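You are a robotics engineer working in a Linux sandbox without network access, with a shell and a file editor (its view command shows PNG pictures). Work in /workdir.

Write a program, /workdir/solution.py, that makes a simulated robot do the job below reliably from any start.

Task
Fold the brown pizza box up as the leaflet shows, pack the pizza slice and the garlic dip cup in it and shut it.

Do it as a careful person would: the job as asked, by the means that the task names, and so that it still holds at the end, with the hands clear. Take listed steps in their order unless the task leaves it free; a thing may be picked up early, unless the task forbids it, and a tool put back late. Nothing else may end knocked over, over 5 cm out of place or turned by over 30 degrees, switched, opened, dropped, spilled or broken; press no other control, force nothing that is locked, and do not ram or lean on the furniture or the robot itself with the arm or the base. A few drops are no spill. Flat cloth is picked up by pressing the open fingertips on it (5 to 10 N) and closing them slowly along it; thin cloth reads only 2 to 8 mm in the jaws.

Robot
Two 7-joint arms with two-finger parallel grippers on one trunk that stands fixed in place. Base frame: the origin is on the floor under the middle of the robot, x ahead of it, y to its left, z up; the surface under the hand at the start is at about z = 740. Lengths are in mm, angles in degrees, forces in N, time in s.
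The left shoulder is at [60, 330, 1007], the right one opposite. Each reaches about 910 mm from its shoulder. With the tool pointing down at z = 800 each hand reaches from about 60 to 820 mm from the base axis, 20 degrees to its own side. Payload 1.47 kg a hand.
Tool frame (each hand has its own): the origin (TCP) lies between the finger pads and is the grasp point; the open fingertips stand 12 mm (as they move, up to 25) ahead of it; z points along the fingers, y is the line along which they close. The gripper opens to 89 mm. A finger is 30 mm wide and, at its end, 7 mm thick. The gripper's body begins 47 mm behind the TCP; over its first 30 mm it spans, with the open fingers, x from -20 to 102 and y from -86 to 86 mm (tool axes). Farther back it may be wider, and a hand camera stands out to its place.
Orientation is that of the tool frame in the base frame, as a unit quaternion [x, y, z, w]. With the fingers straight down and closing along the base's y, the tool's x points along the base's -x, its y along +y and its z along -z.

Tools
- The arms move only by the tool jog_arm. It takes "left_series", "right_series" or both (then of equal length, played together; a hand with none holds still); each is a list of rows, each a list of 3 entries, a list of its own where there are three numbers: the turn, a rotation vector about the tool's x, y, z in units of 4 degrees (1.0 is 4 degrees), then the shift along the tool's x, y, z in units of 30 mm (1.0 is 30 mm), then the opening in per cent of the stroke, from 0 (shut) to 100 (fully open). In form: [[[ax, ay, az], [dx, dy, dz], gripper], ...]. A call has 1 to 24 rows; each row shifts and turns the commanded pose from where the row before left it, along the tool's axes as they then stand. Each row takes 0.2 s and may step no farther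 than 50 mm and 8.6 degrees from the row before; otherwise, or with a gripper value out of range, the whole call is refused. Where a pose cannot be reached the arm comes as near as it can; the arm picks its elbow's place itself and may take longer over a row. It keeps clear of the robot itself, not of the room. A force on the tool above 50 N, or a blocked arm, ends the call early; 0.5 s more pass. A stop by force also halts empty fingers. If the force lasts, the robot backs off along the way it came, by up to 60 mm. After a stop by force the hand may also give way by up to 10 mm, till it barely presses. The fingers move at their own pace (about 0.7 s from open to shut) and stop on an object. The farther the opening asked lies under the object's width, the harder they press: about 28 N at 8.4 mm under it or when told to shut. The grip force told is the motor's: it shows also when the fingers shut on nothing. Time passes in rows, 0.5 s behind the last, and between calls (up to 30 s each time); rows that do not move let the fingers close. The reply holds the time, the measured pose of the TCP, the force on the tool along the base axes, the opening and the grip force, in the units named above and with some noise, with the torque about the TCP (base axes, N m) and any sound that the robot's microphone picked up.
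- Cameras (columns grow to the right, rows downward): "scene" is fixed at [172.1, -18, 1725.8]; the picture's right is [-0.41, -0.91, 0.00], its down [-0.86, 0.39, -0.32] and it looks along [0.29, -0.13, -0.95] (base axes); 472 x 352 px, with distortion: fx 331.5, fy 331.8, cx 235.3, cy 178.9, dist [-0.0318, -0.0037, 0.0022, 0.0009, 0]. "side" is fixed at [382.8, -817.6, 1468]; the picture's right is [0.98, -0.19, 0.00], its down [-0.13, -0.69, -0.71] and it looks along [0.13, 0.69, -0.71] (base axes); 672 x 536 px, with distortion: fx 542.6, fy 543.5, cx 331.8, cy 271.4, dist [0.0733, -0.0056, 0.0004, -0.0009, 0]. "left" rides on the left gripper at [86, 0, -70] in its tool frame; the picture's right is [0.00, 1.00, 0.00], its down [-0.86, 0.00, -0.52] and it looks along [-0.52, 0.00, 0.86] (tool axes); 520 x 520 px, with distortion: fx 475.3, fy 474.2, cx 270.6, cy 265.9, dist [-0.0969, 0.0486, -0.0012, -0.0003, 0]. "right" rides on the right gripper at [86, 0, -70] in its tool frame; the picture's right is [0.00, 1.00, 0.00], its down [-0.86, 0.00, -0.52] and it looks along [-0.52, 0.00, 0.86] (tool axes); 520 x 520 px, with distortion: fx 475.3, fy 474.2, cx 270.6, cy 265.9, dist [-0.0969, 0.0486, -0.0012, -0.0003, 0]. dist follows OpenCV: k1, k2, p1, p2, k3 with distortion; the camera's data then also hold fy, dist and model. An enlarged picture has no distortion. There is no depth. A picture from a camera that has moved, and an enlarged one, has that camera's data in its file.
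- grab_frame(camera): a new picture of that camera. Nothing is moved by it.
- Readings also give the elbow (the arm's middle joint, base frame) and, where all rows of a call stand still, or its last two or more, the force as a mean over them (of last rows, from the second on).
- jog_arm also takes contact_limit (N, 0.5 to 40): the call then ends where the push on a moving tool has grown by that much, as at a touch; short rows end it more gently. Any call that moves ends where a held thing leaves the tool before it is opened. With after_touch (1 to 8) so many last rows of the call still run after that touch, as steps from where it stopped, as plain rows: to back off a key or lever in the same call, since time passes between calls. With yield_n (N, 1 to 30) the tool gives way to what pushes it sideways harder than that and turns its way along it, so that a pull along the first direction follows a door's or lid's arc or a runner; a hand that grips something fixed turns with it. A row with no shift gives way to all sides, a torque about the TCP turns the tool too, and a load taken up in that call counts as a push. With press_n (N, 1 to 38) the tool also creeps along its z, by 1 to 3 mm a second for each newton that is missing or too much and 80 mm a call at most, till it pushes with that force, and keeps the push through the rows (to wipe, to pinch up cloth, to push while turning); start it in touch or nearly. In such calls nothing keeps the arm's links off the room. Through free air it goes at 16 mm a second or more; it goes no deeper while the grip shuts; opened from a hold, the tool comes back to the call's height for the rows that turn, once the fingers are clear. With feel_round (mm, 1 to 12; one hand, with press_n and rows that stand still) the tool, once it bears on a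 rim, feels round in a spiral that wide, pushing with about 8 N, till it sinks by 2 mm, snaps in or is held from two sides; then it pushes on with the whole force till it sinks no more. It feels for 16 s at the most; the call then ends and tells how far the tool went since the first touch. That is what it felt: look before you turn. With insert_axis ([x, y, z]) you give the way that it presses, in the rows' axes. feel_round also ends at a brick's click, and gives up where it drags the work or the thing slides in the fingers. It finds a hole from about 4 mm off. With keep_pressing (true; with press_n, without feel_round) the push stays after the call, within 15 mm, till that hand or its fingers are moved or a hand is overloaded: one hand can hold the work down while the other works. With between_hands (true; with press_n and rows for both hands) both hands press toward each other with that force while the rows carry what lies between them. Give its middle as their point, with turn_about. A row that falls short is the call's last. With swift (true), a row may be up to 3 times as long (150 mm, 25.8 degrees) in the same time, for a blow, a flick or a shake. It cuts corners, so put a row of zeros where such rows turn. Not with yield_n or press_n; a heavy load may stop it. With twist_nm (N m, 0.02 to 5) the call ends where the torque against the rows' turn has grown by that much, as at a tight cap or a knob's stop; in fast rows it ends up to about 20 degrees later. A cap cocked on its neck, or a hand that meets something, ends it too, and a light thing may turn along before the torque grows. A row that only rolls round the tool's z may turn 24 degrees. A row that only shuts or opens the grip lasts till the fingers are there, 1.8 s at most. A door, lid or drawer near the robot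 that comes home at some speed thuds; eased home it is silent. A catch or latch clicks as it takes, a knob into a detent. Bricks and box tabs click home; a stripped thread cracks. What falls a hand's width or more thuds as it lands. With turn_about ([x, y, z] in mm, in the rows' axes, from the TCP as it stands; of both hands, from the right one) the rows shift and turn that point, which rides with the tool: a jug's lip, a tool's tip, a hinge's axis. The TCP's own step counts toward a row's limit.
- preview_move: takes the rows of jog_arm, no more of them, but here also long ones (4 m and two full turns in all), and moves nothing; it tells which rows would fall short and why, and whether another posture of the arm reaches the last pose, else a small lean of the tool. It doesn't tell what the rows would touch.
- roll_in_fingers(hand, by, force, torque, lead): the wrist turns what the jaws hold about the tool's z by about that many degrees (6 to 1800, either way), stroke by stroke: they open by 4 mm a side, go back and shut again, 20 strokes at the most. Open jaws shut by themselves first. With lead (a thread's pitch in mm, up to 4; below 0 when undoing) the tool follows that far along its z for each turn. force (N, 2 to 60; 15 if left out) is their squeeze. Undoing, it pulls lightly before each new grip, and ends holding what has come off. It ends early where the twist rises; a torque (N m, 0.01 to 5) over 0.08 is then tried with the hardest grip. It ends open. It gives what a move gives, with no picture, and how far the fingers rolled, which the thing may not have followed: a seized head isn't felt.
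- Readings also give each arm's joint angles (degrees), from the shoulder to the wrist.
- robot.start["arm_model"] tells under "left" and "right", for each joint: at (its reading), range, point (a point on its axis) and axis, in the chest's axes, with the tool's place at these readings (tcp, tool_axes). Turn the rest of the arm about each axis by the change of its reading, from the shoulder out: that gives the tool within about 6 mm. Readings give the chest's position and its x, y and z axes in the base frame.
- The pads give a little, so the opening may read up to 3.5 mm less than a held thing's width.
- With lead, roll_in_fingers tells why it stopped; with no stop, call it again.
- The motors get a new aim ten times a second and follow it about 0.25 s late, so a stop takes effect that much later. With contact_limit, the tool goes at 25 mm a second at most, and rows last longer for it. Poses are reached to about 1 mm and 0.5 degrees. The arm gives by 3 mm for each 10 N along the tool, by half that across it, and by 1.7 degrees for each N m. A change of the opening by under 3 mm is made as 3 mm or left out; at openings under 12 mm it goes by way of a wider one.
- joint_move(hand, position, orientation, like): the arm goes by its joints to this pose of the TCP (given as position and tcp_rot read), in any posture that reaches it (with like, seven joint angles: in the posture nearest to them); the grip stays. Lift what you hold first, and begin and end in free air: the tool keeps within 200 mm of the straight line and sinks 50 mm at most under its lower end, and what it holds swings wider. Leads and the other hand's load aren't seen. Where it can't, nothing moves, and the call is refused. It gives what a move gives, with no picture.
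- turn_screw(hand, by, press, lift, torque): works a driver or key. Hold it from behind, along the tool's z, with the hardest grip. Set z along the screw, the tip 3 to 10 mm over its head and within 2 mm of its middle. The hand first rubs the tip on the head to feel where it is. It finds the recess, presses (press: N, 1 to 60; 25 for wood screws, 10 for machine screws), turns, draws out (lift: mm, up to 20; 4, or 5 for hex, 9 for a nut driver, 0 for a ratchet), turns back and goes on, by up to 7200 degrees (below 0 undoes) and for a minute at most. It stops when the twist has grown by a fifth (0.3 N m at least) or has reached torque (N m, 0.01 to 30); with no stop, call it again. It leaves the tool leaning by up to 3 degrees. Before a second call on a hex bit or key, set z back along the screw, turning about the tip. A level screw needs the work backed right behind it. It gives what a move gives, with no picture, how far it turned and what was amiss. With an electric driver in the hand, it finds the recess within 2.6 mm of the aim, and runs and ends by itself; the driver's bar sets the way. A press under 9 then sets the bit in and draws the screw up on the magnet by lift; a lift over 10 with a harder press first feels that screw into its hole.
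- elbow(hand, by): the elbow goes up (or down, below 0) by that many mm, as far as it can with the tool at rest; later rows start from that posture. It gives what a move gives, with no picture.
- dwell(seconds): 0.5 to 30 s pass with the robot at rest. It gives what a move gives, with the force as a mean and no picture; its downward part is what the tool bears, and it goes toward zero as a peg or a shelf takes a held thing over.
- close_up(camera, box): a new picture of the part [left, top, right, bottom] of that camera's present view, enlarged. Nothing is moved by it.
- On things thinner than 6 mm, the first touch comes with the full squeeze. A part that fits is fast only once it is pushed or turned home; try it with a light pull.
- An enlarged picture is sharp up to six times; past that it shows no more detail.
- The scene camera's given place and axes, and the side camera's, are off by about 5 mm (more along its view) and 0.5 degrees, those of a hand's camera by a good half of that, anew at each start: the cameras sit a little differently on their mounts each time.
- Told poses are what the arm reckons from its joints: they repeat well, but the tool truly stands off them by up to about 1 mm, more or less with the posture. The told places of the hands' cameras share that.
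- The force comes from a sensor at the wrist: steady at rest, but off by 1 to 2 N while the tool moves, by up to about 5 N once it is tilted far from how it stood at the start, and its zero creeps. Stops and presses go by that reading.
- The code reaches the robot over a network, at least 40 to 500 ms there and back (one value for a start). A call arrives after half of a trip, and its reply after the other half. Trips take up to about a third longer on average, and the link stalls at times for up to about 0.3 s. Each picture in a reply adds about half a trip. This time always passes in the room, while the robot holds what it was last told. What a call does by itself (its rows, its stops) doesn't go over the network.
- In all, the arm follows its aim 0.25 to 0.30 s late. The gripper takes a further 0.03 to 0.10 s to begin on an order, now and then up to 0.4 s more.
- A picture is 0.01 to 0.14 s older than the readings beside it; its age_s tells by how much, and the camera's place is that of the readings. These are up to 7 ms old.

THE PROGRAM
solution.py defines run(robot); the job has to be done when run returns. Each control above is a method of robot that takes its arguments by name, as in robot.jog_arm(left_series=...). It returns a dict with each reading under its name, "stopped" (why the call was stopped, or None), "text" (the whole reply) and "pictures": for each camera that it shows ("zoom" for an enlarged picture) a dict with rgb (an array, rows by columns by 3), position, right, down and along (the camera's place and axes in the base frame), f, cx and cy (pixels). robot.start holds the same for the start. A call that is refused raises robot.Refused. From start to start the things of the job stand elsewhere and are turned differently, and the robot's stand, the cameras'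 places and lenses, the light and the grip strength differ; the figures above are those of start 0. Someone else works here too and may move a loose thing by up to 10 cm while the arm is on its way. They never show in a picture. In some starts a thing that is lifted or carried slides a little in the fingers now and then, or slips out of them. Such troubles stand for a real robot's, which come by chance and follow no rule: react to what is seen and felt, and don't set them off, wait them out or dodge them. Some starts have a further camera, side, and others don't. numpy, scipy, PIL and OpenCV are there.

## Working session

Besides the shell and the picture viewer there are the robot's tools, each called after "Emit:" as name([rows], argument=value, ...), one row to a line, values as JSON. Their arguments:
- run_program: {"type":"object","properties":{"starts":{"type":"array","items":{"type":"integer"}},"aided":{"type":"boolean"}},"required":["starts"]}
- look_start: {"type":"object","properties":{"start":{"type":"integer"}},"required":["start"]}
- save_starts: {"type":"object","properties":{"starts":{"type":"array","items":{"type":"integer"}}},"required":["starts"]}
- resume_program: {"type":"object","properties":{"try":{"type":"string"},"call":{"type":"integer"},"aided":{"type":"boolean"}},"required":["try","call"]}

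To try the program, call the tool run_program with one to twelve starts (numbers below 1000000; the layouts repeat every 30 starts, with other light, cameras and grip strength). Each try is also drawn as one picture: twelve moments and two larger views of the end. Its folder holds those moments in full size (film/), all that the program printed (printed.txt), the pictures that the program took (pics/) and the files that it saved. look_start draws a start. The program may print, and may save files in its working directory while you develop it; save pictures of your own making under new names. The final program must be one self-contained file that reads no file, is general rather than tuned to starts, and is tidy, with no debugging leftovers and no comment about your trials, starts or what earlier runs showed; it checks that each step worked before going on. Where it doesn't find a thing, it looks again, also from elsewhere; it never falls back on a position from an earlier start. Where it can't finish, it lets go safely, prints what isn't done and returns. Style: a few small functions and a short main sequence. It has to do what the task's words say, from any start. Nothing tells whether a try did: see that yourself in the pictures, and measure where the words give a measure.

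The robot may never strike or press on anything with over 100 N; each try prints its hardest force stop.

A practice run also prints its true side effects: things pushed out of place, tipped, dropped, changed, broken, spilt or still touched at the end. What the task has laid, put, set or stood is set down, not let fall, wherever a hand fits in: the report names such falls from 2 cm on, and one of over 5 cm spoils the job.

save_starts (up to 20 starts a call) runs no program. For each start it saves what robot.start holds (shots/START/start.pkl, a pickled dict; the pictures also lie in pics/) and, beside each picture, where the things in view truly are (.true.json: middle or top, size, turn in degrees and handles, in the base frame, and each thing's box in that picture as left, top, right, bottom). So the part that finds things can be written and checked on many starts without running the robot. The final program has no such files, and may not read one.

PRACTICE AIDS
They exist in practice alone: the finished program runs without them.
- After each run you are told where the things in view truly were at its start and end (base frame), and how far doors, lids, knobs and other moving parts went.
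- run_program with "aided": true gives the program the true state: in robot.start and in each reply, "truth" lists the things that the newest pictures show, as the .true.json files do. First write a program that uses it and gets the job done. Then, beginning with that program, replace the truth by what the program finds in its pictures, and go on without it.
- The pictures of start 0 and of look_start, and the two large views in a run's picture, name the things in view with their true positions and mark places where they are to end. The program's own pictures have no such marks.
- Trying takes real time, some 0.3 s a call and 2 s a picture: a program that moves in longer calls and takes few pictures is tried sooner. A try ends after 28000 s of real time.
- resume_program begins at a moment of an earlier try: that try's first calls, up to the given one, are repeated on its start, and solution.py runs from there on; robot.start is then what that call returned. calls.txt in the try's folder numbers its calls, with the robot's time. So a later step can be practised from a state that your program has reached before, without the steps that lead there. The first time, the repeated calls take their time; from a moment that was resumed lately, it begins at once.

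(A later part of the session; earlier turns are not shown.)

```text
truly, parts that move: brown pizza box left back ear turns from 90 (shut) to 0 (open) degrees: 0 at the start, -37.2 to 152.3 on the way, 89.4 at the end; brown pizza box left side turns from 90 (shut) to 0 (open) degrees: 0 at the start, 0 to 149 on the way, 89.8 at the end; brown pizza box back wall turns from 90 (shut) to 0 (open) degrees: -0 at the start, -0.1 to 90.5 on the way, 87.5 at the end; brown pizza box left lid wing turns from 90 (shut) to 0 (open) degrees: 0 at the start, 0 to 161.2 on the way, 94.7 at the end; brown pizza box right front ear turns from 90 (shut) to 0 (open) degrees: -0 at the start, -68.3 to 146.2 on the way, 89.6 at the end; brown pizza box lid turns from 90 (shut) to 0 (open) degrees: 0 at the start, -1.4 to 94.7 on the way, 94.6 at the end; brown pizza box left front ear turns from 90 (shut) to 0 (open) degrees: -0 at the start, -37.2 to 144.4 on the way, 89.6 at the end; brown pizza box inner wall turns from 90 (shut) to 0 (open) degrees: 0 at the start, 0 to 110.5 on the way, 98.5 at the end
The box is folded, packed and shut.

start 241: the program ran to its end; ended at 820 s after 428 calls; force stops 0; side effects: none; picture: runs/104_start241/film.png
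truly, at the start (base frame, mm): brown pizza box middle [450.0, -114.0, 741.0], turned 177.0 degrees; pizza slice middle [629.0, 47.0, 750.0], turned 40.0 degrees; brown pizza box inside top [449.0, -116.0, 743.0], turned 177.0 degrees; garlic dip cup middle [530.0, 166.0, 752.0], turned -55.0 degrees; brown pizza box back wall middle [443.0, -229.0, 741.0], turned to -0.0 degrees (shut 90.0, open 0.0); brown pizza box left back ear middle [554.0, -235.0, 741.0], turned to 0.0 degrees (shut 90.0, open 0.0); brown pizza box left side middle [560.0, -120.0, 741.0], turned to 0.0 degrees (shut 90.0, open 0.0); brown pizza box right back ear middle [333.0, -223.0, 741.0], turned to 0.0 degrees (shut 90.0, open 0.0); brown pizza box lid middle [437.0, -340.0, 741.0], turned to 0.0 degrees (shut 90.0, open 0.0); brown pizza box right side middle [339.0, -108.0, 741.0], turned to 0.0 degrees (shut 90.0, open 0.0); brown pizza box left lid wing middle [538.0, -348.0, 741.0], turned to 0.0 degrees (shut 90.0, open 0.0); brown pizza box right lid wing middle [337.0, -338.0, 741.0], turned to 0.0 degrees (shut 90.0, open 0.0); brown pizza box front wall middle [456.0, 2.0, 741.0], turned to -0.0 degrees (shut 90.0, open 0.0); brown pizza box left front ear middle [566.0, -2.0, 741.0], turned to -0.0 degrees (shut 90.0, open 0.0); brown pizza box wall top middle [457.0, 29.0, 741.0], turned to -0.0 degrees (shut 90.0, open 0.0); brown pizza box right front ear middle [345.0, 9.0, 741.0], turned to -0.0 degrees (shut 90.0, open 0.0)
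truly, at the end (base frame, mm): brown pizza box middle [450.0, -116.0, 741.0], turned -180.0 degrees; pizza slice middle [418.0, -124.0, 753.0], turned 1.0 degrees; brown pizza box inside top [450.0, -117.0, 743.0], turned -180.0 degrees; garlic dip cup middle [487.0, -122.0, 755.0], turned -15.0 degrees; brown pizza box wall top middle [449.0, -27.0, 790.0], turned to 81.0 degrees (shut 90.0, open 0.0); brown pizza box front wall middle [449.0, -24.0, 766.0], turned to 89.5 degrees (shut 90.0, open 0.0); brown pizza box inner wall middle [449.0, -31.0, 767.0], turned to 98.1 degrees (shut 90.0, open 0.0); brown pizza box lid flap middle [449.0, -35.0, 763.0], turned to 85.1 degrees (shut 90.0, open 0.0); brown pizza box right front ear middle [392.0, -28.0, 765.0], turned to 89.6 degrees (shut 90.0, open 0.0); brown pizza box left front ear middle [506.0, -27.0, 765.0], turned to 89.6 degrees (shut 90.0, open 0.0); brown pizza box lid middle [450.0, -123.0, 786.0], turned to 94.6 degrees (shut 90.0, open 0.0); brown pizza box right lid wing middle [369.0, -121.0, 767.0], turned to 94.7 degrees (shut 90.0, open 0.0); brown pizza box right side middle [364.0, -116.0, 766.0], turned to 90.2 degrees (shut 90.0, open 0.0); brown pizza box left lid wing middle [530.0, -119.0, 767.0], turned to 94.7 degrees (shut 90.0, open 0.0); brown pizza box left side middle [536.0, -115.0, 766.0], turned to 90.2 degrees (shut 90.0, open 0.0); brown pizza box back wall middle [451.0, -208.0, 766.0], turned to 87.5 degrees (shut 90.0, open 0.0)
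truly, parts that move: brown pizza box back wall turns from 90 (shut) to 0 (open) degrees: -0 at the start, -0.1 to 90.5 on the way, 87.5 at the end; brown pizza box left back ear turns from 90 (shut) to 0 (open) degrees: 0 at the start, -46.8 to 149.9 on the way, 89.4 at the end; brown pizza box left side turns from 90 (shut) to 0 (open) degrees: 0 at the start, 0 to 151.5 on the way, 90.2 at the end; brown pizza box right back ear turns from 90 (shut) to 0 (open) degrees: 0 at the start, -64.4 to 149.2 on the way, 89.4 at the end; brown pizza box lid turns from 90 (shut) to 0 (open) degrees: 0 at the start, -1.3 to 94.7 on the way, 94.6 at the end; brown pizza box right side turns from 90 (shut) to 0 (open) degrees: 0 at the start, 0 to 156.5 on the way, 90.2 at the end; brown pizza box left lid wing turns from 90 (shut) to 0 (open) degrees: 0 at the start, 0 to 161.2 on the way, 94.7 at the end; brown pizza box right lid wing turns from 90 (shut) to 0 (open) degrees: 0 at the start, 0 to 160.7 on the way, 94.7 at the end
The box is folded, packed and shut.
```

```bash
cd /workdir; cat > dev/ends.py <<'E'
import cv2,glob,sys,numpy as np
T=[]
for d in sorted(glob.glob(f'runs/{sys.argv[1]}_start*')):
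    f=sorted(glob.glob(d+'/pics/*.png'))
    T.append(cv2.putText(np.vstack([cv2.resize(cv2.convertScaleAbs(cv2.imread(x),alpha=1.3),(210,210),interpolation=cv2.INTER_AREA) for x in (f[-3],f[-2])]),d.split('start')[1],(4,16),0,.55,(0,255,255),2))
while len(T)%6: T.append(0*T[0])
cv2.imwrite('pics/m.png',np.vstack([np.hstack(T[k:k+6]) for k in range(0,len(T),6)]))
E
python3 dev/ends.py 104
```

```text
(no output)
```

View /workdir/pics/m.png

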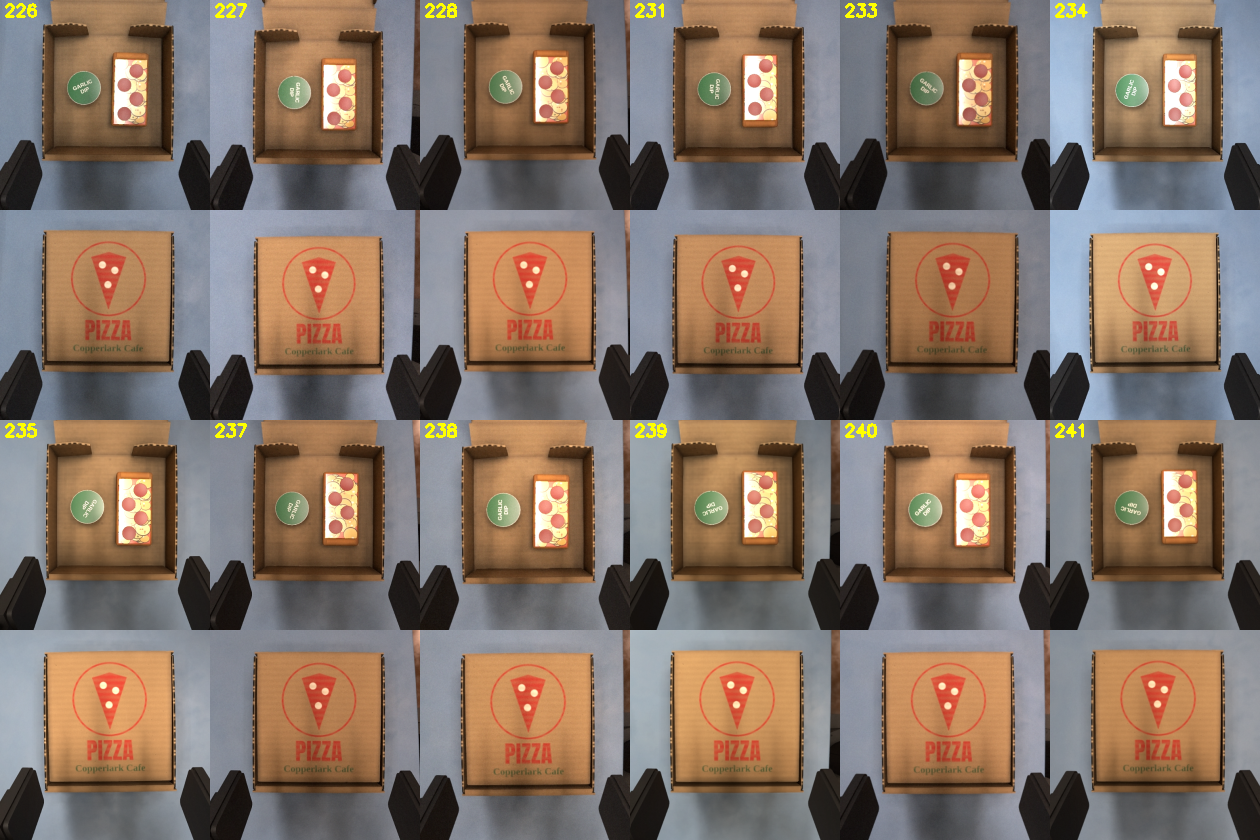

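Emit:
run_program(starts=[243,244,245,246,247,248,249,251,252,253,259,266], aided=false)

```text
start 243: the program ran to its end; ended at 848 s after 453 calls; force stops 0; side effects: none; picture: runs/105_start243/film.png
truly, at the start (base frame, mm): brown pizza box middle [521.0, -240.0, 741.0], turned -168.0 degrees; pizza slice middle [549.0, 148.0, 750.0], turned -11.0 degrees; brown pizza box inside top [522.0, -242.0, 743.0], turned -168.0 degrees; garlic dip cup middle [389.0, 3.0, 752.0], turned -54.0 degrees; brown pizza box right back ear middle [438.0, -376.0, 741.0], turned to 0.0 degrees (shut 90.0, open 0.0); brown pizza box right side middle [413.0, -263.0, 741.0], turned to 0.0 degrees (shut 90.0, open 0.0); brown pizza box back wall middle [546.0, -353.0, 741.0], turned to -0.0 degrees (shut 90.0, open 0.0); brown pizza box inner wall middle [486.0, -74.0, 741.0], turned to 0.0 degrees (shut 90.0, open 0.0); brown pizza box right lid wing middle [471.0, -486.0, 741.0], turned to 0.0 degrees (shut 90.0, open 0.0); brown pizza box wall top middle [491.0, -100.0, 741.0], turned to -0.0 degrees (shut 90.0, open 0.0); brown pizza box lid middle [569.0, -461.0, 741.0], turned to 0.0 degrees (shut 90.0, open 0.0); brown pizza box front wall middle [497.0, -127.0, 741.0], turned to -0.0 degrees (shut 90.0, open 0.0); brown pizza box right front ear middle [389.0, -149.0, 741.0], turned to -0.0 degrees (shut 90.0, open 0.0); brown pizza box left front ear middle [605.0, -102.0, 741.0], turned to -0.0 degrees (shut 90.0, open 0.0); brown pizza box left back ear middle [654.0, -329.0, 741.0], turned to 0.0 degrees (shut 90.0, open 0.0); brown pizza box left side middle [630.0, -217.0, 741.0], turned to 0.0 degrees (shut 90.0, open 0.0)
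truly, at the end (base frame, mm): brown pizza box middle [447.0, -136.0, 741.0], turned -179.0 degrees; pizza slice middle [415.0, -145.0, 753.0], turned 0.0 degrees; brown pizza box inside top [447.0, -137.0, 743.0], turned -179.0 degrees; garlic dip cup middle [484.0, -141.0, 755.0], turned 35.0 degrees; brown pizza box wall top middle [446.0, -47.0, 790.0], turned to 82.8 degrees (shut 90.0, open 0.0); brown pizza box front wall middle [446.0, -44.0, 766.0], turned to 89.4 degrees (shut 90.0, open 0.0); brown pizza box inner wall middle [446.0, -51.0, 767.0], turned to 96.3 degrees (shut 90.0, open 0.0); brown pizza box lid flap middle [446.0, -55.0, 763.0], turned to 85.1 degrees (shut 90.0, open 0.0); brown pizza box right front ear middle [389.0, -48.0, 765.0], turned to 89.6 degrees (shut 90.0, open 0.0); brown pizza box left front ear middle [504.0, -47.0, 766.0], turned to 89.6 degrees (shut 90.0, open 0.0); brown pizza box lid middle [447.0, -143.0, 786.0], turned to 94.6 degrees (shut 90.0, open 0.0); brown pizza box right lid wing middle [367.0, -141.0, 767.0], turned to 95.0 degrees (shut 90.0, open 0.0); brown pizza box right side middle [361.0, -136.0, 766.0], turned to 90.4 degrees (shut 90.0, open 0.0); brown pizza box left lid wing middle [528.0, -139.0, 767.0], turned to 94.0 degrees (shut 90.0, open 0.0); brown pizza box left side middle [534.0, -135.0, 766.0], turned to 89.6 degrees (shut 90.0, open 0.0); brown pizza box back wall middle [448.0, -228.0, 766.0], turned to 87.5 degrees (shut 90.0, open 0.0)
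truly, parts that move: brown pizza box right back ear turns from 90 (shut) to 0 (open) degrees: 0 at the start, -66.4 to 150.8 on the way, 89.4 at the end; brown pizza box right side turns from 90 (shut) to 0 (open) degrees: 0 at the start, 0 to 157.1 on the way, 90.4 at the end; brown pizza box back wall turns from 90 (shut) to 0 (open) degrees: -0 at the start, -0.5 to 90.5 on the way, 87.5 at the end; brown pizza box inner wall turns from 90 (shut) to 0 (open) degrees: 0 at the start, -0.7 to 110.5 on the way, 96.3 at the end; brown pizza box right lid wing turns from 90 (shut) to 0 (open) degrees: 0 at the start, 0 to 161.8 on the way, 95 at the end; brown pizza box wall top turns from 90 (shut) to 0 (open) degrees: -0 at the start, -0 to 97.2 on the way, 82.8 at the end; brown pizza box lid turns from 90 (shut) to 0 (open) degrees: 0 at the start, -1.4 to 94.7 on the way, 94.6 at the end; brown pizza box front wall turns from 90 (shut) to 0 (open) degrees: -0 at the start, -0.1 to 90.5 on the way, 89.4 at the end
The box is folded, packed and shut.

start 244: the program ran to its end; ended at 765 s after 426 calls; force stops 0; side effects: none; picture: runs/105_start244/film.png
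truly, at the start (base frame, mm): brown pizza box middle [471.0, -180.0, 741.0], turned 167.0 degrees; pizza slice middle [548.0, 257.0, 750.0], turned 53.0 degrees; brown pizza box inside top [471.0, -182.0, 743.0], turned 167.0 degrees; garlic dip cup middle [502.0, 82.0, 752.0], turned -70.0 degrees; brown pizza box right back ear middle [338.0, -268.0, 741.0], turned to 0.0 degrees (shut 90.0, open 0.0); brown pizza box back wall middle [446.0, -293.0, 741.0], turned to -0.0 degrees (shut 90.0, open 0.0); brown pizza box right side middle [363.0, -156.0, 741.0], turned to 0.0 degrees (shut 90.0, open 0.0); brown pizza box right front ear middle [389.0, -41.0, 741.0], turned to -0.0 degrees (shut 90.0, open 0.0); brown pizza box right lid wing middle [323.0, -382.0, 741.0], turned to 0.0 degrees (shut 90.0, open 0.0); brown pizza box lid middle [422.0, -401.0, 741.0], turned to 0.0 degrees (shut 90.0, open 0.0); brown pizza box left back ear middle [554.0, -316.0, 741.0], turned to 0.0 degrees (shut 90.0, open 0.0); brown pizza box left side middle [579.0, -204.0, 741.0], turned to 0.0 degrees (shut 90.0, open 0.0); brown pizza box front wall middle [497.0, -67.0, 741.0], turned to -0.0 degrees (shut 90.0, open 0.0); brown pizza box inner wall middle [509.0, -14.0, 741.0], turned to 0.0 degrees (shut 90.0, open 0.0); brown pizza box wall top middle [503.0, -40.0, 741.0], turned to -0.0 degrees (shut 90.0, open 0.0); brown pizza box left lid wing middle [519.0, -426.0, 741.0], turned to 0.0 degrees (shut 90.0, open 0.0)
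truly, at the end (base frame, mm): brown pizza box middle [455.0, -122.0, 741.0], turned 180.0 degrees; pizza slice middle [424.0, -130.0, 753.0], turned 0.0 degrees; brown pizza box inside top [455.0, -123.0, 743.0], turned 180.0 degrees; garlic dip cup middle [491.0, -129.0, 755.0], turned -21.0 degrees; brown pizza box wall top middle [456.0, -33.0, 790.0], turned to 80.7 degrees (shut 90.0, open 0.0); brown pizza box front wall middle [456.0, -30.0, 766.0], turned to 89.5 degrees (shut 90.0, open 0.0); brown pizza box inner wall middle [456.0, -37.0, 767.0], turned to 98.3 degrees (shut 90.0, open 0.0); brown pizza box lid flap middle [456.0, -41.0, 763.0], turned to 85.1 degrees (shut 90.0, open 0.0); brown pizza box right front ear middle [399.0, -33.0, 765.0], turned to 89.6 degrees (shut 90.0, open 0.0); brown pizza box left front ear middle [513.0, -33.0, 765.0], turned to 89.6 degrees (shut 90.0, open 0.0); brown pizza box lid middle [455.0, -129.0, 786.0], turned to 94.6 degrees (shut 90.0, open 0.0); brown pizza box right side middle [369.0, -121.0, 766.0], turned to 90.5 degrees (shut 90.0, open 0.0); brown pizza box right lid wing middle [375.0, -126.0, 767.0], turned to 94.1 degrees (shut 90.0, open 0.0); brown pizza box left lid wing middle [536.0, -127.0, 767.0], turned to 95.3 degrees (shut 90.0, open 0.0); brown pizza box left side middle [542.0, -122.0, 766.0], turned to 90.1 degrees (shut 90.0, open 0.0); brown pizza box back wall middle [455.0, -214.0, 766.0], turned to 87.5 degrees (shut 90.0, open 0.0)
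truly, parts that move: brown pizza box right back ear turns from 90 (shut) to 0 (open) degrees: 0 at the start, -60.6 to 151.4 on the way, 89.5 at the end; brown pizza box back wall turns from 90 (shut) to 0 (open) degrees: -0 at the start, -1 to 90.5 on the way, 87.5 at the end; brown pizza box right side turns from 90 (shut) to 0 (open) degrees: 0 at the start, 0 to 155.3 on the way, 90.5 at the end; brown pizza box right front ear turns from 90 (shut) to 0 (open) degrees: -0 at the start, -60.6 to 145.5 on the way, 89.6 at the end; brown pizza box right lid wing turns from 90 (shut) to 0 (open) degrees: 0 at the start, 0 to 160.4 on the way, 94.1 at the end; brown pizza box lid turns from 90 (shut) to 0 (open) degrees: 0 at the start, -1.3 to 94.7 on the way, 94.6 at the end; brown pizza box left back ear turns from 90 (shut) to 0 (open) degrees: 0 at the start, -40.9 to 150.3 on the way, 89.4 at the end; brown pizza box left side turns from 90 (shut) to 0 (open) degrees: 0 at the start, 0 to 150 on the way, 90.1 at the end
The box is folded, packed and shut.

start 245: the program ran to its end; ended at 776 s after 426 calls; force stops 0; side effects: none; picture: runs/105_start245/film.png
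truly, at the start (base frame, mm): brown pizza box middle [492.0, -248.0, 741.0], turned 173.0 degrees; pizza slice middle [702.0, 68.0, 750.0], turned 36.0 degrees; brown pizza box inside top [491.0, -250.0, 743.0], turned 173.0 degrees; garlic dip cup middle [407.0, 78.0, 752.0], turned -64.0 degrees; brown pizza box back wall middle [478.0, -363.0, 741.0], turned to -0.0 degrees (shut 90.0, open 0.0); brown pizza box right back ear middle [368.0, -350.0, 741.0], turned to 0.0 degrees (shut 90.0, open 0.0); brown pizza box left back ear middle [588.0, -376.0, 741.0], turned to 0.0 degrees (shut 90.0, open 0.0); brown pizza box right side middle [382.0, -235.0, 741.0], turned to 0.0 degrees (shut 90.0, open 0.0); brown pizza box left side middle [601.0, -261.0, 741.0], turned to 0.0 degrees (shut 90.0, open 0.0); brown pizza box lid middle [465.0, -473.0, 741.0], turned to 0.0 degrees (shut 90.0, open 0.0); brown pizza box right lid wing middle [364.0, -464.0, 741.0], turned to 0.0 degrees (shut 90.0, open 0.0); brown pizza box front wall middle [505.0, -133.0, 741.0], turned to -0.0 degrees (shut 90.0, open 0.0); brown pizza box left lid wing middle [564.0, -488.0, 741.0], turned to 0.0 degrees (shut 90.0, open 0.0); brown pizza box inner wall middle [512.0, -79.0, 741.0], turned to 0.0 degrees (shut 90.0, open 0.0); brown pizza box wall top middle [509.0, -106.0, 741.0], turned to -0.0 degrees (shut 90.0, open 0.0); brown pizza box right front ear middle [396.0, -119.0, 741.0], turned to -0.0 degrees (shut 90.0, open 0.0)
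truly, at the end (base frame, mm): brown pizza box middle [456.0, -113.0, 741.0], turned -179.0 degrees; pizza slice middle [423.0, -121.0, 753.0], turned 1.0 degrees; brown pizza box inside top [456.0, -114.0, 743.0], turned -179.0 degrees; garlic dip cup middle [493.0, -117.0, 755.0], turned -7.0 degrees; brown pizza box wall top middle [455.0, -24.0, 790.0], turned to 81.4 degrees (shut 90.0, open 0.0); brown pizza box front wall middle [454.0, -21.0, 766.0], turned to 89.5 degrees (shut 90.0, open 0.0); brown pizza box inner wall middle [455.0, -28.0, 767.0], turned to 97.7 degrees (shut 90.0, open 0.0); brown pizza box lid flap middle [455.0, -33.0, 763.0], turned to 85.1 degrees (shut 90.0, open 0.0); brown pizza box right front ear middle [398.0, -25.0, 765.0], turned to 89.6 degrees (shut 90.0, open 0.0); brown pizza box left front ear middle [512.0, -23.0, 766.0], turned to 89.6 degrees (shut 90.0, open 0.0); brown pizza box lid middle [456.0, -120.0, 786.0], turned to 94.6 degrees (shut 90.0, open 0.0); brown pizza box right lid wing middle [376.0, -119.0, 767.0], turned to 95.2 degrees (shut 90.0, open 0.0); brown pizza box right side middle [370.0, -114.0, 766.0], turned to 90.7 degrees (shut 90.0, open 0.0); brown pizza box left lid wing middle [537.0, -116.0, 767.0], turned to 94.9 degrees (shut 90.0, open 0.0); brown pizza box left side middle [543.0, -111.0, 766.0], turned to 89.9 degrees (shut 90.0, open 0.0); brown pizza box back wall middle [458.0, -205.0, 766.0], turned to 87.5 degrees (shut 90.0, open 0.0)
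truly, parts that move: brown pizza box back wall turns from 90 (shut) to 0 (open) degrees: -0 at the start, -1.1 to 90.5 on the way, 87.5 at the end; brown pizza box right back ear turns from 90 (shut) to 0 (open) degrees: 0 at the start, -61.4 to 150.6 on the way, 89.5 at the end; brown pizza box left back ear turns from 90 (shut) to 0 (open) degrees: 0 at the start, -33.7 to 150.5 on the way, 89.4 at the end; brown pizza box right side turns from 90 (shut) to 0 (open) degrees: 0 at the start, 0 to 155.6 on the way, 90.7 at the end; brown pizza box left side turns from 90 (shut) to 0 (open) degrees: 0 at the start, 0 to 148.2 on the way, 89.9 at the end; brown pizza box lid turns from 90 (shut) to 0 (open) degrees: 0 at the start, -1.4 to 94.7 on the way, 94.6 at the end; brown pizza box right lid wing turns from 90 (shut) to 0 (open) degrees: 0 at the start, 0 to 161.9 on the way, 95.2 at the end; brown pizza box front wall turns from 90 (shut) to 0 (open) degrees: -0 at the start, -0.1 to 90.5 on the way, 89.5 at the end
The box is folded, packed and shut.

start 246: the program ran to its end; ended at 751 s after 405 calls; force stops 0; side effects: none; picture: runs/105_start246/film.png
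truly, at the start (base frame, mm): brown pizza box middle [478.0, -62.0, 741.0], turned 173.0 degrees; pizza slice middle [576.0, 300.0, 750.0], turned 146.0 degrees; brown pizza box inside top [478.0, -64.0, 743.0], turned 173.0 degrees; garlic dip cup middle [412.0, 248.0, 752.0], turned -114.0 degrees; brown pizza box back wall middle [464.0, -177.0, 741.0], turned to -0.0 degrees (shut 90.0, open 0.0); brown pizza box right back ear middle [355.0, -164.0, 741.0], turned to 0.0 degrees (shut 90.0, open 0.0); brown pizza box lid middle [452.0, -287.0, 741.0], turned to 0.0 degrees (shut 90.0, open 0.0); brown pizza box right side middle [368.0, -49.0, 741.0], turned to 0.0 degrees (shut 90.0, open 0.0); brown pizza box inner wall middle [497.0, 107.0, 741.0], turned to 0.0 degrees (shut 90.0, open 0.0); brown pizza box left back ear middle [574.0, -189.0, 741.0], turned to 0.0 degrees (shut 90.0, open 0.0); brown pizza box right lid wing middle [351.0, -279.0, 741.0], turned to 0.0 degrees (shut 90.0, open 0.0); brown pizza box wall top middle [494.0, 80.0, 741.0], turned to -0.0 degrees (shut 90.0, open 0.0); brown pizza box left side middle [588.0, -75.0, 741.0], turned to 0.0 degrees (shut 90.0, open 0.0); brown pizza box front wall middle [491.0, 53.0, 741.0], turned to -0.0 degrees (shut 90.0, open 0.0); brown pizza box left lid wing middle [551.0, -302.0, 741.0], turned to 0.0 degrees (shut 90.0, open 0.0); brown pizza box right front ear middle [382.0, 67.0, 741.0], turned to -0.0 degrees (shut 90.0, open 0.0)
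truly, at the end (base frame, mm): brown pizza box middle [455.0, -118.0, 741.0], turned 180.0 degrees; pizza slice middle [423.0, -124.0, 753.0], turned -180.0 degrees; brown pizza box inside top [455.0, -120.0, 743.0], turned 180.0 degrees; garlic dip cup middle [490.0, -125.0, 755.0], turned -81.0 degrees; brown pizza box wall top middle [455.0, -29.0, 790.0], turned to 80.6 degrees (shut 90.0, open 0.0); brown pizza box front wall middle [455.0, -26.0, 766.0], turned to 89.5 degrees (shut 90.0, open 0.0); brown pizza box inner wall middle [455.0, -33.0, 767.0], turned to 98.4 degrees (shut 90.0, open 0.0); brown pizza box lid flap middle [455.0, -38.0, 763.0], turned to 85.1 degrees (shut 90.0, open 0.0); brown pizza box right front ear middle [398.0, -29.0, 765.0], turned to 89.6 degrees (shut 90.0, open 0.0); brown pizza box left front ear middle [513.0, -30.0, 766.0], turned to 89.6 degrees (shut 90.0, open 0.0); brown pizza box lid middle [455.0, -125.0, 786.0], turned to 94.6 degrees (shut 90.0, open 0.0); brown pizza box right side middle [369.0, -118.0, 766.0], turned to 91.1 degrees (shut 90.0, open 0.0); brown pizza box right lid wing middle [375.0, -122.0, 767.0], turned to 94.8 degrees (shut 90.0, open 0.0); brown pizza box left lid wing middle [536.0, -123.0, 767.0], turned to 94.7 degrees (shut 90.0, open 0.0); brown pizza box left side middle [542.0, -118.0, 766.0], turned to 89.9 degrees (shut 90.0, open 0.0); brown pizza box back wall middle [455.0, -211.0, 766.0], turned to 87.5 degrees (shut 90.0, open 0.0)
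truly, parts that move: brown pizza box back wall turns from 90 (shut) to 0 (open) degrees: -0 at the start, -0.2 to 90.5 on the way, 87.5 at the end; brown pizza box right back ear turns from 90 (shut) to 0 (open) degrees: 0 at the start, -66.7 to 151 on the way, 89.5 at the end; brown pizza box lid turns from 90 (shut) to 0 (open) degrees: 0 at the start, -1.4 to 94.7 on the way, 94.6 at the end; brown pizza box right side turns from 90 (shut) to 0 (open) degrees: 0 at the start, 0 to 157.2 on the way, 91.1 at the end; brown pizza box inner wall turns from 90 (shut) to 0 (open) degrees: 0 at the start, -4.6 to 110.3 on the way, 98.4 at the end; brown pizza box left back ear turns from 90 (shut) to 0 (open) degrees: 0 at the start, -43.8 to 150.8 on the way, 89.4 at the end; brown pizza box right lid wing turns from 90 (shut) to 0 (open) degrees: 0 at the start, 0 to 161.1 on the way, 94.8 at the end; brown pizza box wall top turns from 90 (shut) to 0 (open) degrees: -0 at the start, -0.4 to 97.5 on the way, 80.6 at the end
The box is folded, packed and shut.

start 247: the program ran to its end; ended at 867 s after 454 calls; force stops 0; side effects: none; picture: runs/105_start247/film.png
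truly, at the start (base frame, mm): brown pizza box middle [405.0, 31.0, 741.0], turned -154.0 degrees; pizza slice middle [632.0, 328.0, 750.0], turned -101.0 degrees; brown pizza box inside top [406.0, 29.0, 743.0], turned -154.0 degrees; garlic dip cup middle [461.0, 267.0, 752.0], turned -85.0 degrees; brown pizza box back wall middle [455.0, -74.0, 741.0], turned to -0.0 degrees (shut 90.0, open 0.0); brown pizza box left back ear middle [554.0, -26.0, 741.0], turned to 0.0 degrees (shut 90.0, open 0.0); brown pizza box right back ear middle [355.0, -121.0, 741.0], turned to 0.0 degrees (shut 90.0, open 0.0); brown pizza box lid middle [503.0, -174.0, 741.0], turned to 0.0 degrees (shut 90.0, open 0.0); brown pizza box left side middle [505.0, 78.0, 741.0], turned to 0.0 degrees (shut 90.0, open 0.0); brown pizza box left lid wing middle [595.0, -133.0, 741.0], turned to 0.0 degrees (shut 90.0, open 0.0); brown pizza box right side middle [305.0, -17.0, 741.0], turned to 0.0 degrees (shut 90.0, open 0.0); brown pizza box right lid wing middle [413.0, -220.0, 741.0], turned to 0.0 degrees (shut 90.0, open 0.0); brown pizza box left front ear middle [454.0, 184.0, 741.0], turned to -0.0 degrees (shut 90.0, open 0.0); pizza box leaflet middle [741.0, -91.0, 873.0], turned -74.0 degrees; brown pizza box front wall middle [355.0, 135.0, 741.0], turned to -0.0 degrees (shut 90.0, open 0.0); brown pizza box inner wall middle [332.0, 184.0, 741.0], turned to 0.0 degrees (shut 90.0, open 0.0)
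truly, at the end (base frame, mm): brown pizza box middle [439.0, -124.0, 741.0], turned -178.0 degrees; pizza slice middle [404.0, -130.0, 753.0], turned -178.0 degrees; brown pizza box inside top [439.0, -126.0, 743.0], turned -178.0 degrees; garlic dip cup middle [473.0, -129.0, 755.0], turned -54.0 degrees; brown pizza box wall top middle [436.0, -36.0, 790.0], turned to 80.9 degrees (shut 90.0, open 0.0); brown pizza box front wall middle [436.0, -32.0, 766.0], turned to 89.5 degrees (shut 90.0, open 0.0); brown pizza box inner wall middle [436.0, -39.0, 767.0], turned to 98.2 degrees (shut 90.0, open 0.0); brown pizza box lid flap middle [436.0, -44.0, 763.0], turned to 85.1 degrees (shut 90.0, open 0.0); brown pizza box right front ear middle [379.0, -38.0, 765.0], turned to 89.6 degrees (shut 90.0, open 0.0); brown pizza box left front ear middle [493.0, -33.0, 765.0], turned to 89.6 degrees (shut 90.0, open 0.0); brown pizza box lid middle [439.0, -131.0, 786.0], turned to 94.6 degrees (shut 90.0, open 0.0); brown pizza box right lid wing middle [359.0, -132.0, 767.0], turned to 95.5 degrees (shut 90.0, open 0.0); brown pizza box right side middle [353.0, -127.0, 766.0], turned to 90.7 degrees (shut 90.0, open 0.0); brown pizza box left lid wing middle [520.0, -126.0, 767.0], turned to 94.3 degrees (shut 90.0, open 0.0); brown pizza box left side middle [525.0, -121.0, 766.0], turned to 90.5 degrees (shut 90.0, open 0.0); brown pizza box back wall middle [442.0, -217.0, 766.0], turned to 87.5 degrees (shut 90.0, open 0.0)
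truly, parts that move: brown pizza box back wall turns from 90 (shut) to 0 (open) degrees: -0 at the start, -0.2 to 90.5 on the way, 87.5 at the end; brown pizza box left back ear turns from 90 (shut) to 0 (open) degrees: 0 at the start, -32.4 to 149.7 on the way, 89.5 at the end; brown pizza box right back ear turns from 90 (shut) to 0 (open) degrees: 0 at the start, -64.8 to 148.7 on the way, 89.5 at the end; brown pizza box lid turns from 90 (shut) to 0 (open) degrees: 0 at the start, -1.4 to 94.7 on the way, 94.6 at the end; brown pizza box left side turns from 90 (shut) to 0 (open) degrees: 0 at the start, 0 to 147.9 on the way, 90.5 at the end; brown pizza box left lid wing turns from 90 (shut) to 0 (open) degrees: 0 at the start, 0 to 160.5 on the way, 94.3 at the end; brown pizza box right side turns from 90 (shut) to 0 (open) degrees: 0 at the start, 0 to 156.6 on the way, 90.7 at the end; brown pizza box right lid wing turns from 90 (shut) to 0 (open) degrees: 0 at the start, 0 to 162.3 on the way, 95.5 at the end
pack the slice: stopped in row 7 (left hand): the held thing left the tool; the commanded pose is now the measured one
The box is folded, packed and shut.

start 248: the program ran to its end; ended at 900 s after 408 calls; force stops 0; side effects: none; picture: runs/105_start248/film.png
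truly, at the start (base frame, mm): brown pizza box middle [514.0, -96.0, 741.0], turned -165.0 degrees; pizza slice middle [538.0, 156.0, 750.0], turned 108.0 degrees; brown pizza box inside top [515.0, -98.0, 743.0], turned -165.0 degrees; garlic dip cup middle [488.0, 259.0, 752.0], turned 175.0 degrees; brown pizza box right side middle [407.0, -124.0, 741.0], turned to 0.0 degrees (shut 90.0, open 0.0); brown pizza box right back ear middle [437.0, -236.0, 741.0], turned to 0.0 degrees (shut 90.0, open 0.0); brown pizza box back wall middle [544.0, -208.0, 741.0], turned to -0.0 degrees (shut 90.0, open 0.0); brown pizza box right front ear middle [377.0, -11.0, 741.0], turned to -0.0 degrees (shut 90.0, open 0.0); brown pizza box front wall middle [485.0, 16.0, 741.0], turned to -0.0 degrees (shut 90.0, open 0.0); brown pizza box wall top middle [478.0, 42.0, 741.0], turned to -0.0 degrees (shut 90.0, open 0.0); brown pizza box left side middle [621.0, -68.0, 741.0], turned to 0.0 degrees (shut 90.0, open 0.0); brown pizza box inner wall middle [471.0, 68.0, 741.0], turned to 0.0 degrees (shut 90.0, open 0.0); brown pizza box right lid wing middle [476.0, -344.0, 741.0], turned to 0.0 degrees (shut 90.0, open 0.0); brown pizza box left back ear middle [651.0, -179.0, 741.0], turned to 0.0 degrees (shut 90.0, open 0.0); brown pizza box lid middle [572.0, -315.0, 741.0], turned to 0.0 degrees (shut 90.0, open 0.0); brown pizza box left front ear middle [591.0, 46.0, 741.0], turned to -0.0 degrees (shut 90.0, open 0.0)
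truly, at the end (base frame, mm): brown pizza box middle [523.0, -122.0, 741.0], turned -177.0 degrees; pizza slice middle [490.0, -131.0, 753.0], turned 3.0 degrees; brown pizza box inside top [523.0, -123.0, 743.0], turned -177.0 degrees; garlic dip cup middle [558.0, -127.0, 755.0], turned -150.0 degrees; brown pizza box wall top middle [518.0, -33.0, 790.0], turned to 81.0 degrees (shut 90.0, open 0.0); brown pizza box front wall middle [517.0, -30.0, 766.0], turned to 89.5 degrees (shut 90.0, open 0.0); brown pizza box inner wall middle [518.0, -37.0, 767.0], turned to 98.0 degrees (shut 90.0, open 0.0); brown pizza box lid flap middle [518.0, -42.0, 763.0], turned to 85.1 degrees (shut 90.0, open 0.0); brown pizza box right front ear middle [460.0, -37.0, 765.0], turned to 89.6 degrees (shut 90.0, open 0.0); brown pizza box left front ear middle [574.0, -30.0, 765.0], turned to 89.6 degrees (shut 90.0, open 0.0); brown pizza box lid middle [523.0, -129.0, 786.0], turned to 94.6 degrees (shut 90.0, open 0.0); brown pizza box right side middle [436.0, -127.0, 766.0], turned to 90.1 degrees (shut 90.0, open 0.0); brown pizza box right lid wing middle [442.0, -131.0, 767.0], turned to 94.3 degrees (shut 90.0, open 0.0); brown pizza box left side middle [609.0, -117.0, 766.0], turned to 91.0 degrees (shut 90.0, open 0.0); brown pizza box left lid wing middle [603.0, -122.0, 767.0], turned to 94.9 degrees (shut 90.0, open 0.0); brown pizza box back wall middle [528.0, -214.0, 766.0], turned to 87.5 degrees (shut 90.0, open 0.0)
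truly, parts that move: brown pizza box right side turns from 90 (shut) to 0 (open) degrees: 0 at the start, 0 to 155.5 on the way, 90.1 at the end; brown pizza box right back ear turns from 90 (shut) to 0 (open) degrees: 0 at the start, -61.2 to 151.1 on the way, 89.4 at the end; brown pizza box back wall turns from 90 (shut) to 0 (open) degrees: -0 at the start, -0.1 to 90.5 on the way, 87.5 at the end; brown pizza box right front ear turns from 90 (shut) to 0 (open) degrees: -0 at the start, -61.2 to 148.2 on the way, 89.6 at the end; brown pizza box front wall turns from 90 (shut) to 0 (open) degrees: -0 at the start, -0.1 to 90.5 on the way, 89.5 at the end; brown pizza box wall top turns from 90 (shut) to 0 (open) degrees: -0 at the start, -0.3 to 97 on the way, 81 at the end; brown pizza box left side turns from 90 (shut) to 0 (open) degrees: 0 at the start, 0 to 146.9 on the way, 91 at the end; brown pizza box inner wall turns from 90 (shut) to 0 (open) degrees: 0 at the start, 0 to 106.3 on the way, 98 at the end
The box is folded, packed and shut.

start 249: the program ran to its end; ended at 798 s after 430 calls; force stops 0; side effects: none; picture: runs/105_start249/film.png
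truly, at the start (base frame, mm): brown pizza box middle [532.0, -98.0, 741.0], turned 156.0 degrees; pizza slice middle [679.0, 131.0, 750.0], turned -132.0 degrees; brown pizza box inside top [531.0, -100.0, 743.0], turned 156.0 degrees; garlic dip cup middle [510.0, 240.0, 752.0], turned 73.0 degrees; brown pizza box right front ear middle [479.0, 54.0, 741.0], turned to -0.0 degrees (shut 90.0, open 0.0); brown pizza box right back ear middle [384.0, -159.0, 741.0], turned to 0.0 degrees (shut 90.0, open 0.0); brown pizza box back wall middle [485.0, -204.0, 741.0], turned to -0.0 degrees (shut 90.0, open 0.0); brown pizza box right side middle [431.0, -53.0, 741.0], turned to 0.0 degrees (shut 90.0, open 0.0); brown pizza box right lid wing middle [347.0, -267.0, 741.0], turned to 0.0 degrees (shut 90.0, open 0.0); brown pizza box lid middle [440.0, -305.0, 741.0], turned to 0.0 degrees (shut 90.0, open 0.0); brown pizza box inner wall middle [601.0, 57.0, 741.0], turned to 0.0 degrees (shut 90.0, open 0.0); brown pizza box wall top middle [590.0, 33.0, 741.0], turned to -0.0 degrees (shut 90.0, open 0.0); brown pizza box left back ear middle [586.0, -248.0, 741.0], turned to 0.0 degrees (shut 90.0, open 0.0); brown pizza box front wall middle [579.0, 8.0, 741.0], turned to -0.0 degrees (shut 90.0, open 0.0); brown pizza box left side middle [633.0, -143.0, 741.0], turned to 0.0 degrees (shut 90.0, open 0.0); brown pizza box left lid wing middle [531.0, -349.0, 741.0], turned to 0.0 degrees (shut 90.0, open 0.0)
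truly, at the end (base frame, mm): brown pizza box middle [523.0, -122.0, 741.0], turned 178.0 degrees; pizza slice middle [489.0, -129.0, 753.0], turned 179.0 degrees; brown pizza box inside top [523.0, -124.0, 743.0], turned 178.0 degrees; garlic dip cup middle [562.0, -130.0, 755.0], turned 103.0 degrees; brown pizza box wall top middle [526.0, -34.0, 790.0], turned to 80.6 degrees (shut 90.0, open 0.0); brown pizza box front wall middle [526.0, -31.0, 766.0], turned to 89.5 degrees (shut 90.0, open 0.0); brown pizza box inner wall middle [526.0, -38.0, 767.0], turned to 98.4 degrees (shut 90.0, open 0.0); brown pizza box lid flap middle [526.0, -42.0, 763.0], turned to 85.1 degrees (shut 90.0, open 0.0); brown pizza box right front ear middle [469.0, -32.0, 765.0], turned to 89.6 degrees (shut 90.0, open 0.0); brown pizza box left front ear middle [583.0, -36.0, 766.0], turned to 89.6 degrees (shut 90.0, open 0.0); brown pizza box lid middle [523.0, -130.0, 786.0], turned to 94.6 degrees (shut 90.0, open 0.0); brown pizza box right side middle [437.0, -120.0, 766.0], turned to 90.9 degrees (shut 90.0, open 0.0); brown pizza box right lid wing middle [443.0, -125.0, 767.0], turned to 94.6 degrees (shut 90.0, open 0.0); brown pizza box left lid wing middle [604.0, -129.0, 767.0], turned to 94.3 degrees (shut 90.0, open 0.0); brown pizza box left side middle [610.0, -125.0, 766.0], turned to 89.6 degrees (shut 90.0, open 0.0); brown pizza box back wall middle [521.0, -215.0, 766.0], turned to 87.5 degrees (shut 90.0, open 0.0)
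truly, parts that move: brown pizza box right front ear turns from 90 (shut) to 0 (open) degrees: -0 at the start, -67.7 to 144.2 on the way, 89.6 at the end; brown pizza box right back ear turns from 90 (shut) to 0 (open) degrees: 0 at the start, -67.7 to 151.5 on the way, 89.5 at the end; brown pizza box back wall turns from 90 (shut) to 0 (open) degrees: -0 at the start, -0.1 to 90.5 on the way, 87.5 at the end; brown pizza box right side turns from 90 (shut) to 0 (open) degrees: 0 at the start, 0 to 157.5 on the way, 90.9 at the end; brown pizza box right lid wing turns from 90 (shut) to 0 (open) degrees: 0 at the start, 0 to 160.9 on the way, 94.6 at the end; brown pizza box lid turns from 90 (shut) to 0 (open) degrees: 0 at the start, -1.4 to 94.6 on the way, 94.6 at the end; brown pizza box inner wall turns from 90 (shut) to 0 (open) degrees: 0 at the start, -2.5 to 110.1 on the way, 98.4 at the end; brown pizza box wall top turns from 90 (shut) to 0 (open) degrees: -0 at the start, -0.3 to 97.3 on the way, 80.6 at the end
The box is folded, packed and shut.

start 251: the program ran to its end; ended at 845 s after 427 calls; force stops 0; side effects: none; picture: runs/105_start251/film.png
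truly, at the start (base frame, mm): brown pizza box middle [503.0, -161.0, 741.0], turned 167.0 degrees; pizza slice middle [543.0, 119.0, 750.0], turned 180.0 degrees; brown pizza box inside top [503.0, -162.0, 743.0], turned 167.0 degrees; garlic dip cup middle [413.0, 119.0, 752.0], turned 175.0 degrees; brown pizza box right side middle [396.0, -135.0, 741.0], turned to 0.0 degrees (shut 90.0, open 0.0); brown pizza box right front ear middle [423.0, -21.0, 741.0], turned to -0.0 degrees (shut 90.0, open 0.0); brown pizza box right back ear middle [369.0, -247.0, 741.0], turned to 0.0 degrees (shut 90.0, open 0.0); brown pizza box inner wall middle [543.0, 5.0, 741.0], turned to 0.0 degrees (shut 90.0, open 0.0); brown pizza box back wall middle [476.0, -273.0, 741.0], turned to -0.0 degrees (shut 90.0, open 0.0); brown pizza box wall top middle [537.0, -21.0, 741.0], turned to -0.0 degrees (shut 90.0, open 0.0); brown pizza box front wall middle [530.0, -48.0, 741.0], turned to -0.0 degrees (shut 90.0, open 0.0); brown pizza box left side middle [611.0, -186.0, 741.0], turned to 0.0 degrees (shut 90.0, open 0.0); brown pizza box left back ear middle [584.0, -298.0, 741.0], turned to 0.0 degrees (shut 90.0, open 0.0); brown pizza box right lid wing middle [352.0, -360.0, 741.0], turned to 0.0 degrees (shut 90.0, open 0.0); brown pizza box lid middle [450.0, -381.0, 741.0], turned to 0.0 degrees (shut 90.0, open 0.0); brown pizza box left front ear middle [638.0, -72.0, 741.0], turned to -0.0 degrees (shut 90.0, open 0.0)
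truly, at the end (base frame, mm): brown pizza box middle [457.0, -116.0, 741.0], turned -180.0 degrees; pizza slice middle [424.0, -122.0, 753.0], turned -180.0 degrees; brown pizza box inside top [457.0, -118.0, 743.0], turned -180.0 degrees; garlic dip cup middle [491.0, -123.0, 755.0], turned -135.0 degrees; brown pizza box wall top middle [457.0, -28.0, 790.0], turned to 81.1 degrees (shut 90.0, open 0.0); brown pizza box front wall middle [457.0, -24.0, 766.0], turned to 89.5 degrees (shut 90.0, open 0.0); brown pizza box inner wall middle [457.0, -32.0, 767.0], turned to 97.9 degrees (shut 90.0, open 0.0); brown pizza box lid flap middle [457.0, -36.0, 763.0], turned to 85.1 degrees (shut 90.0, open 0.0); brown pizza box right front ear middle [400.0, -28.0, 765.0], turned to 89.6 degrees (shut 90.0, open 0.0); brown pizza box left front ear middle [514.0, -28.0, 765.0], turned to 89.6 degrees (shut 90.0, open 0.0); brown pizza box lid middle [457.0, -123.0, 786.0], turned to 94.6 degrees (shut 90.0, open 0.0); brown pizza box right lid wing middle [377.0, -121.0, 767.0], turned to 95.2 degrees (shut 90.0, open 0.0); brown pizza box right side middle [371.0, -116.0, 766.0], turned to 90.4 degrees (shut 90.0, open 0.0); brown pizza box left lid wing middle [538.0, -121.0, 767.0], turned to 94.8 degrees (shut 90.0, open 0.0); brown pizza box left side middle [544.0, -116.0, 766.0], turned to 90.5 degrees (shut 90.0, open 0.0); brown pizza box back wall middle [458.0, -209.0, 766.0], turned to 87.5 degrees (shut 90.0, open 0.0)
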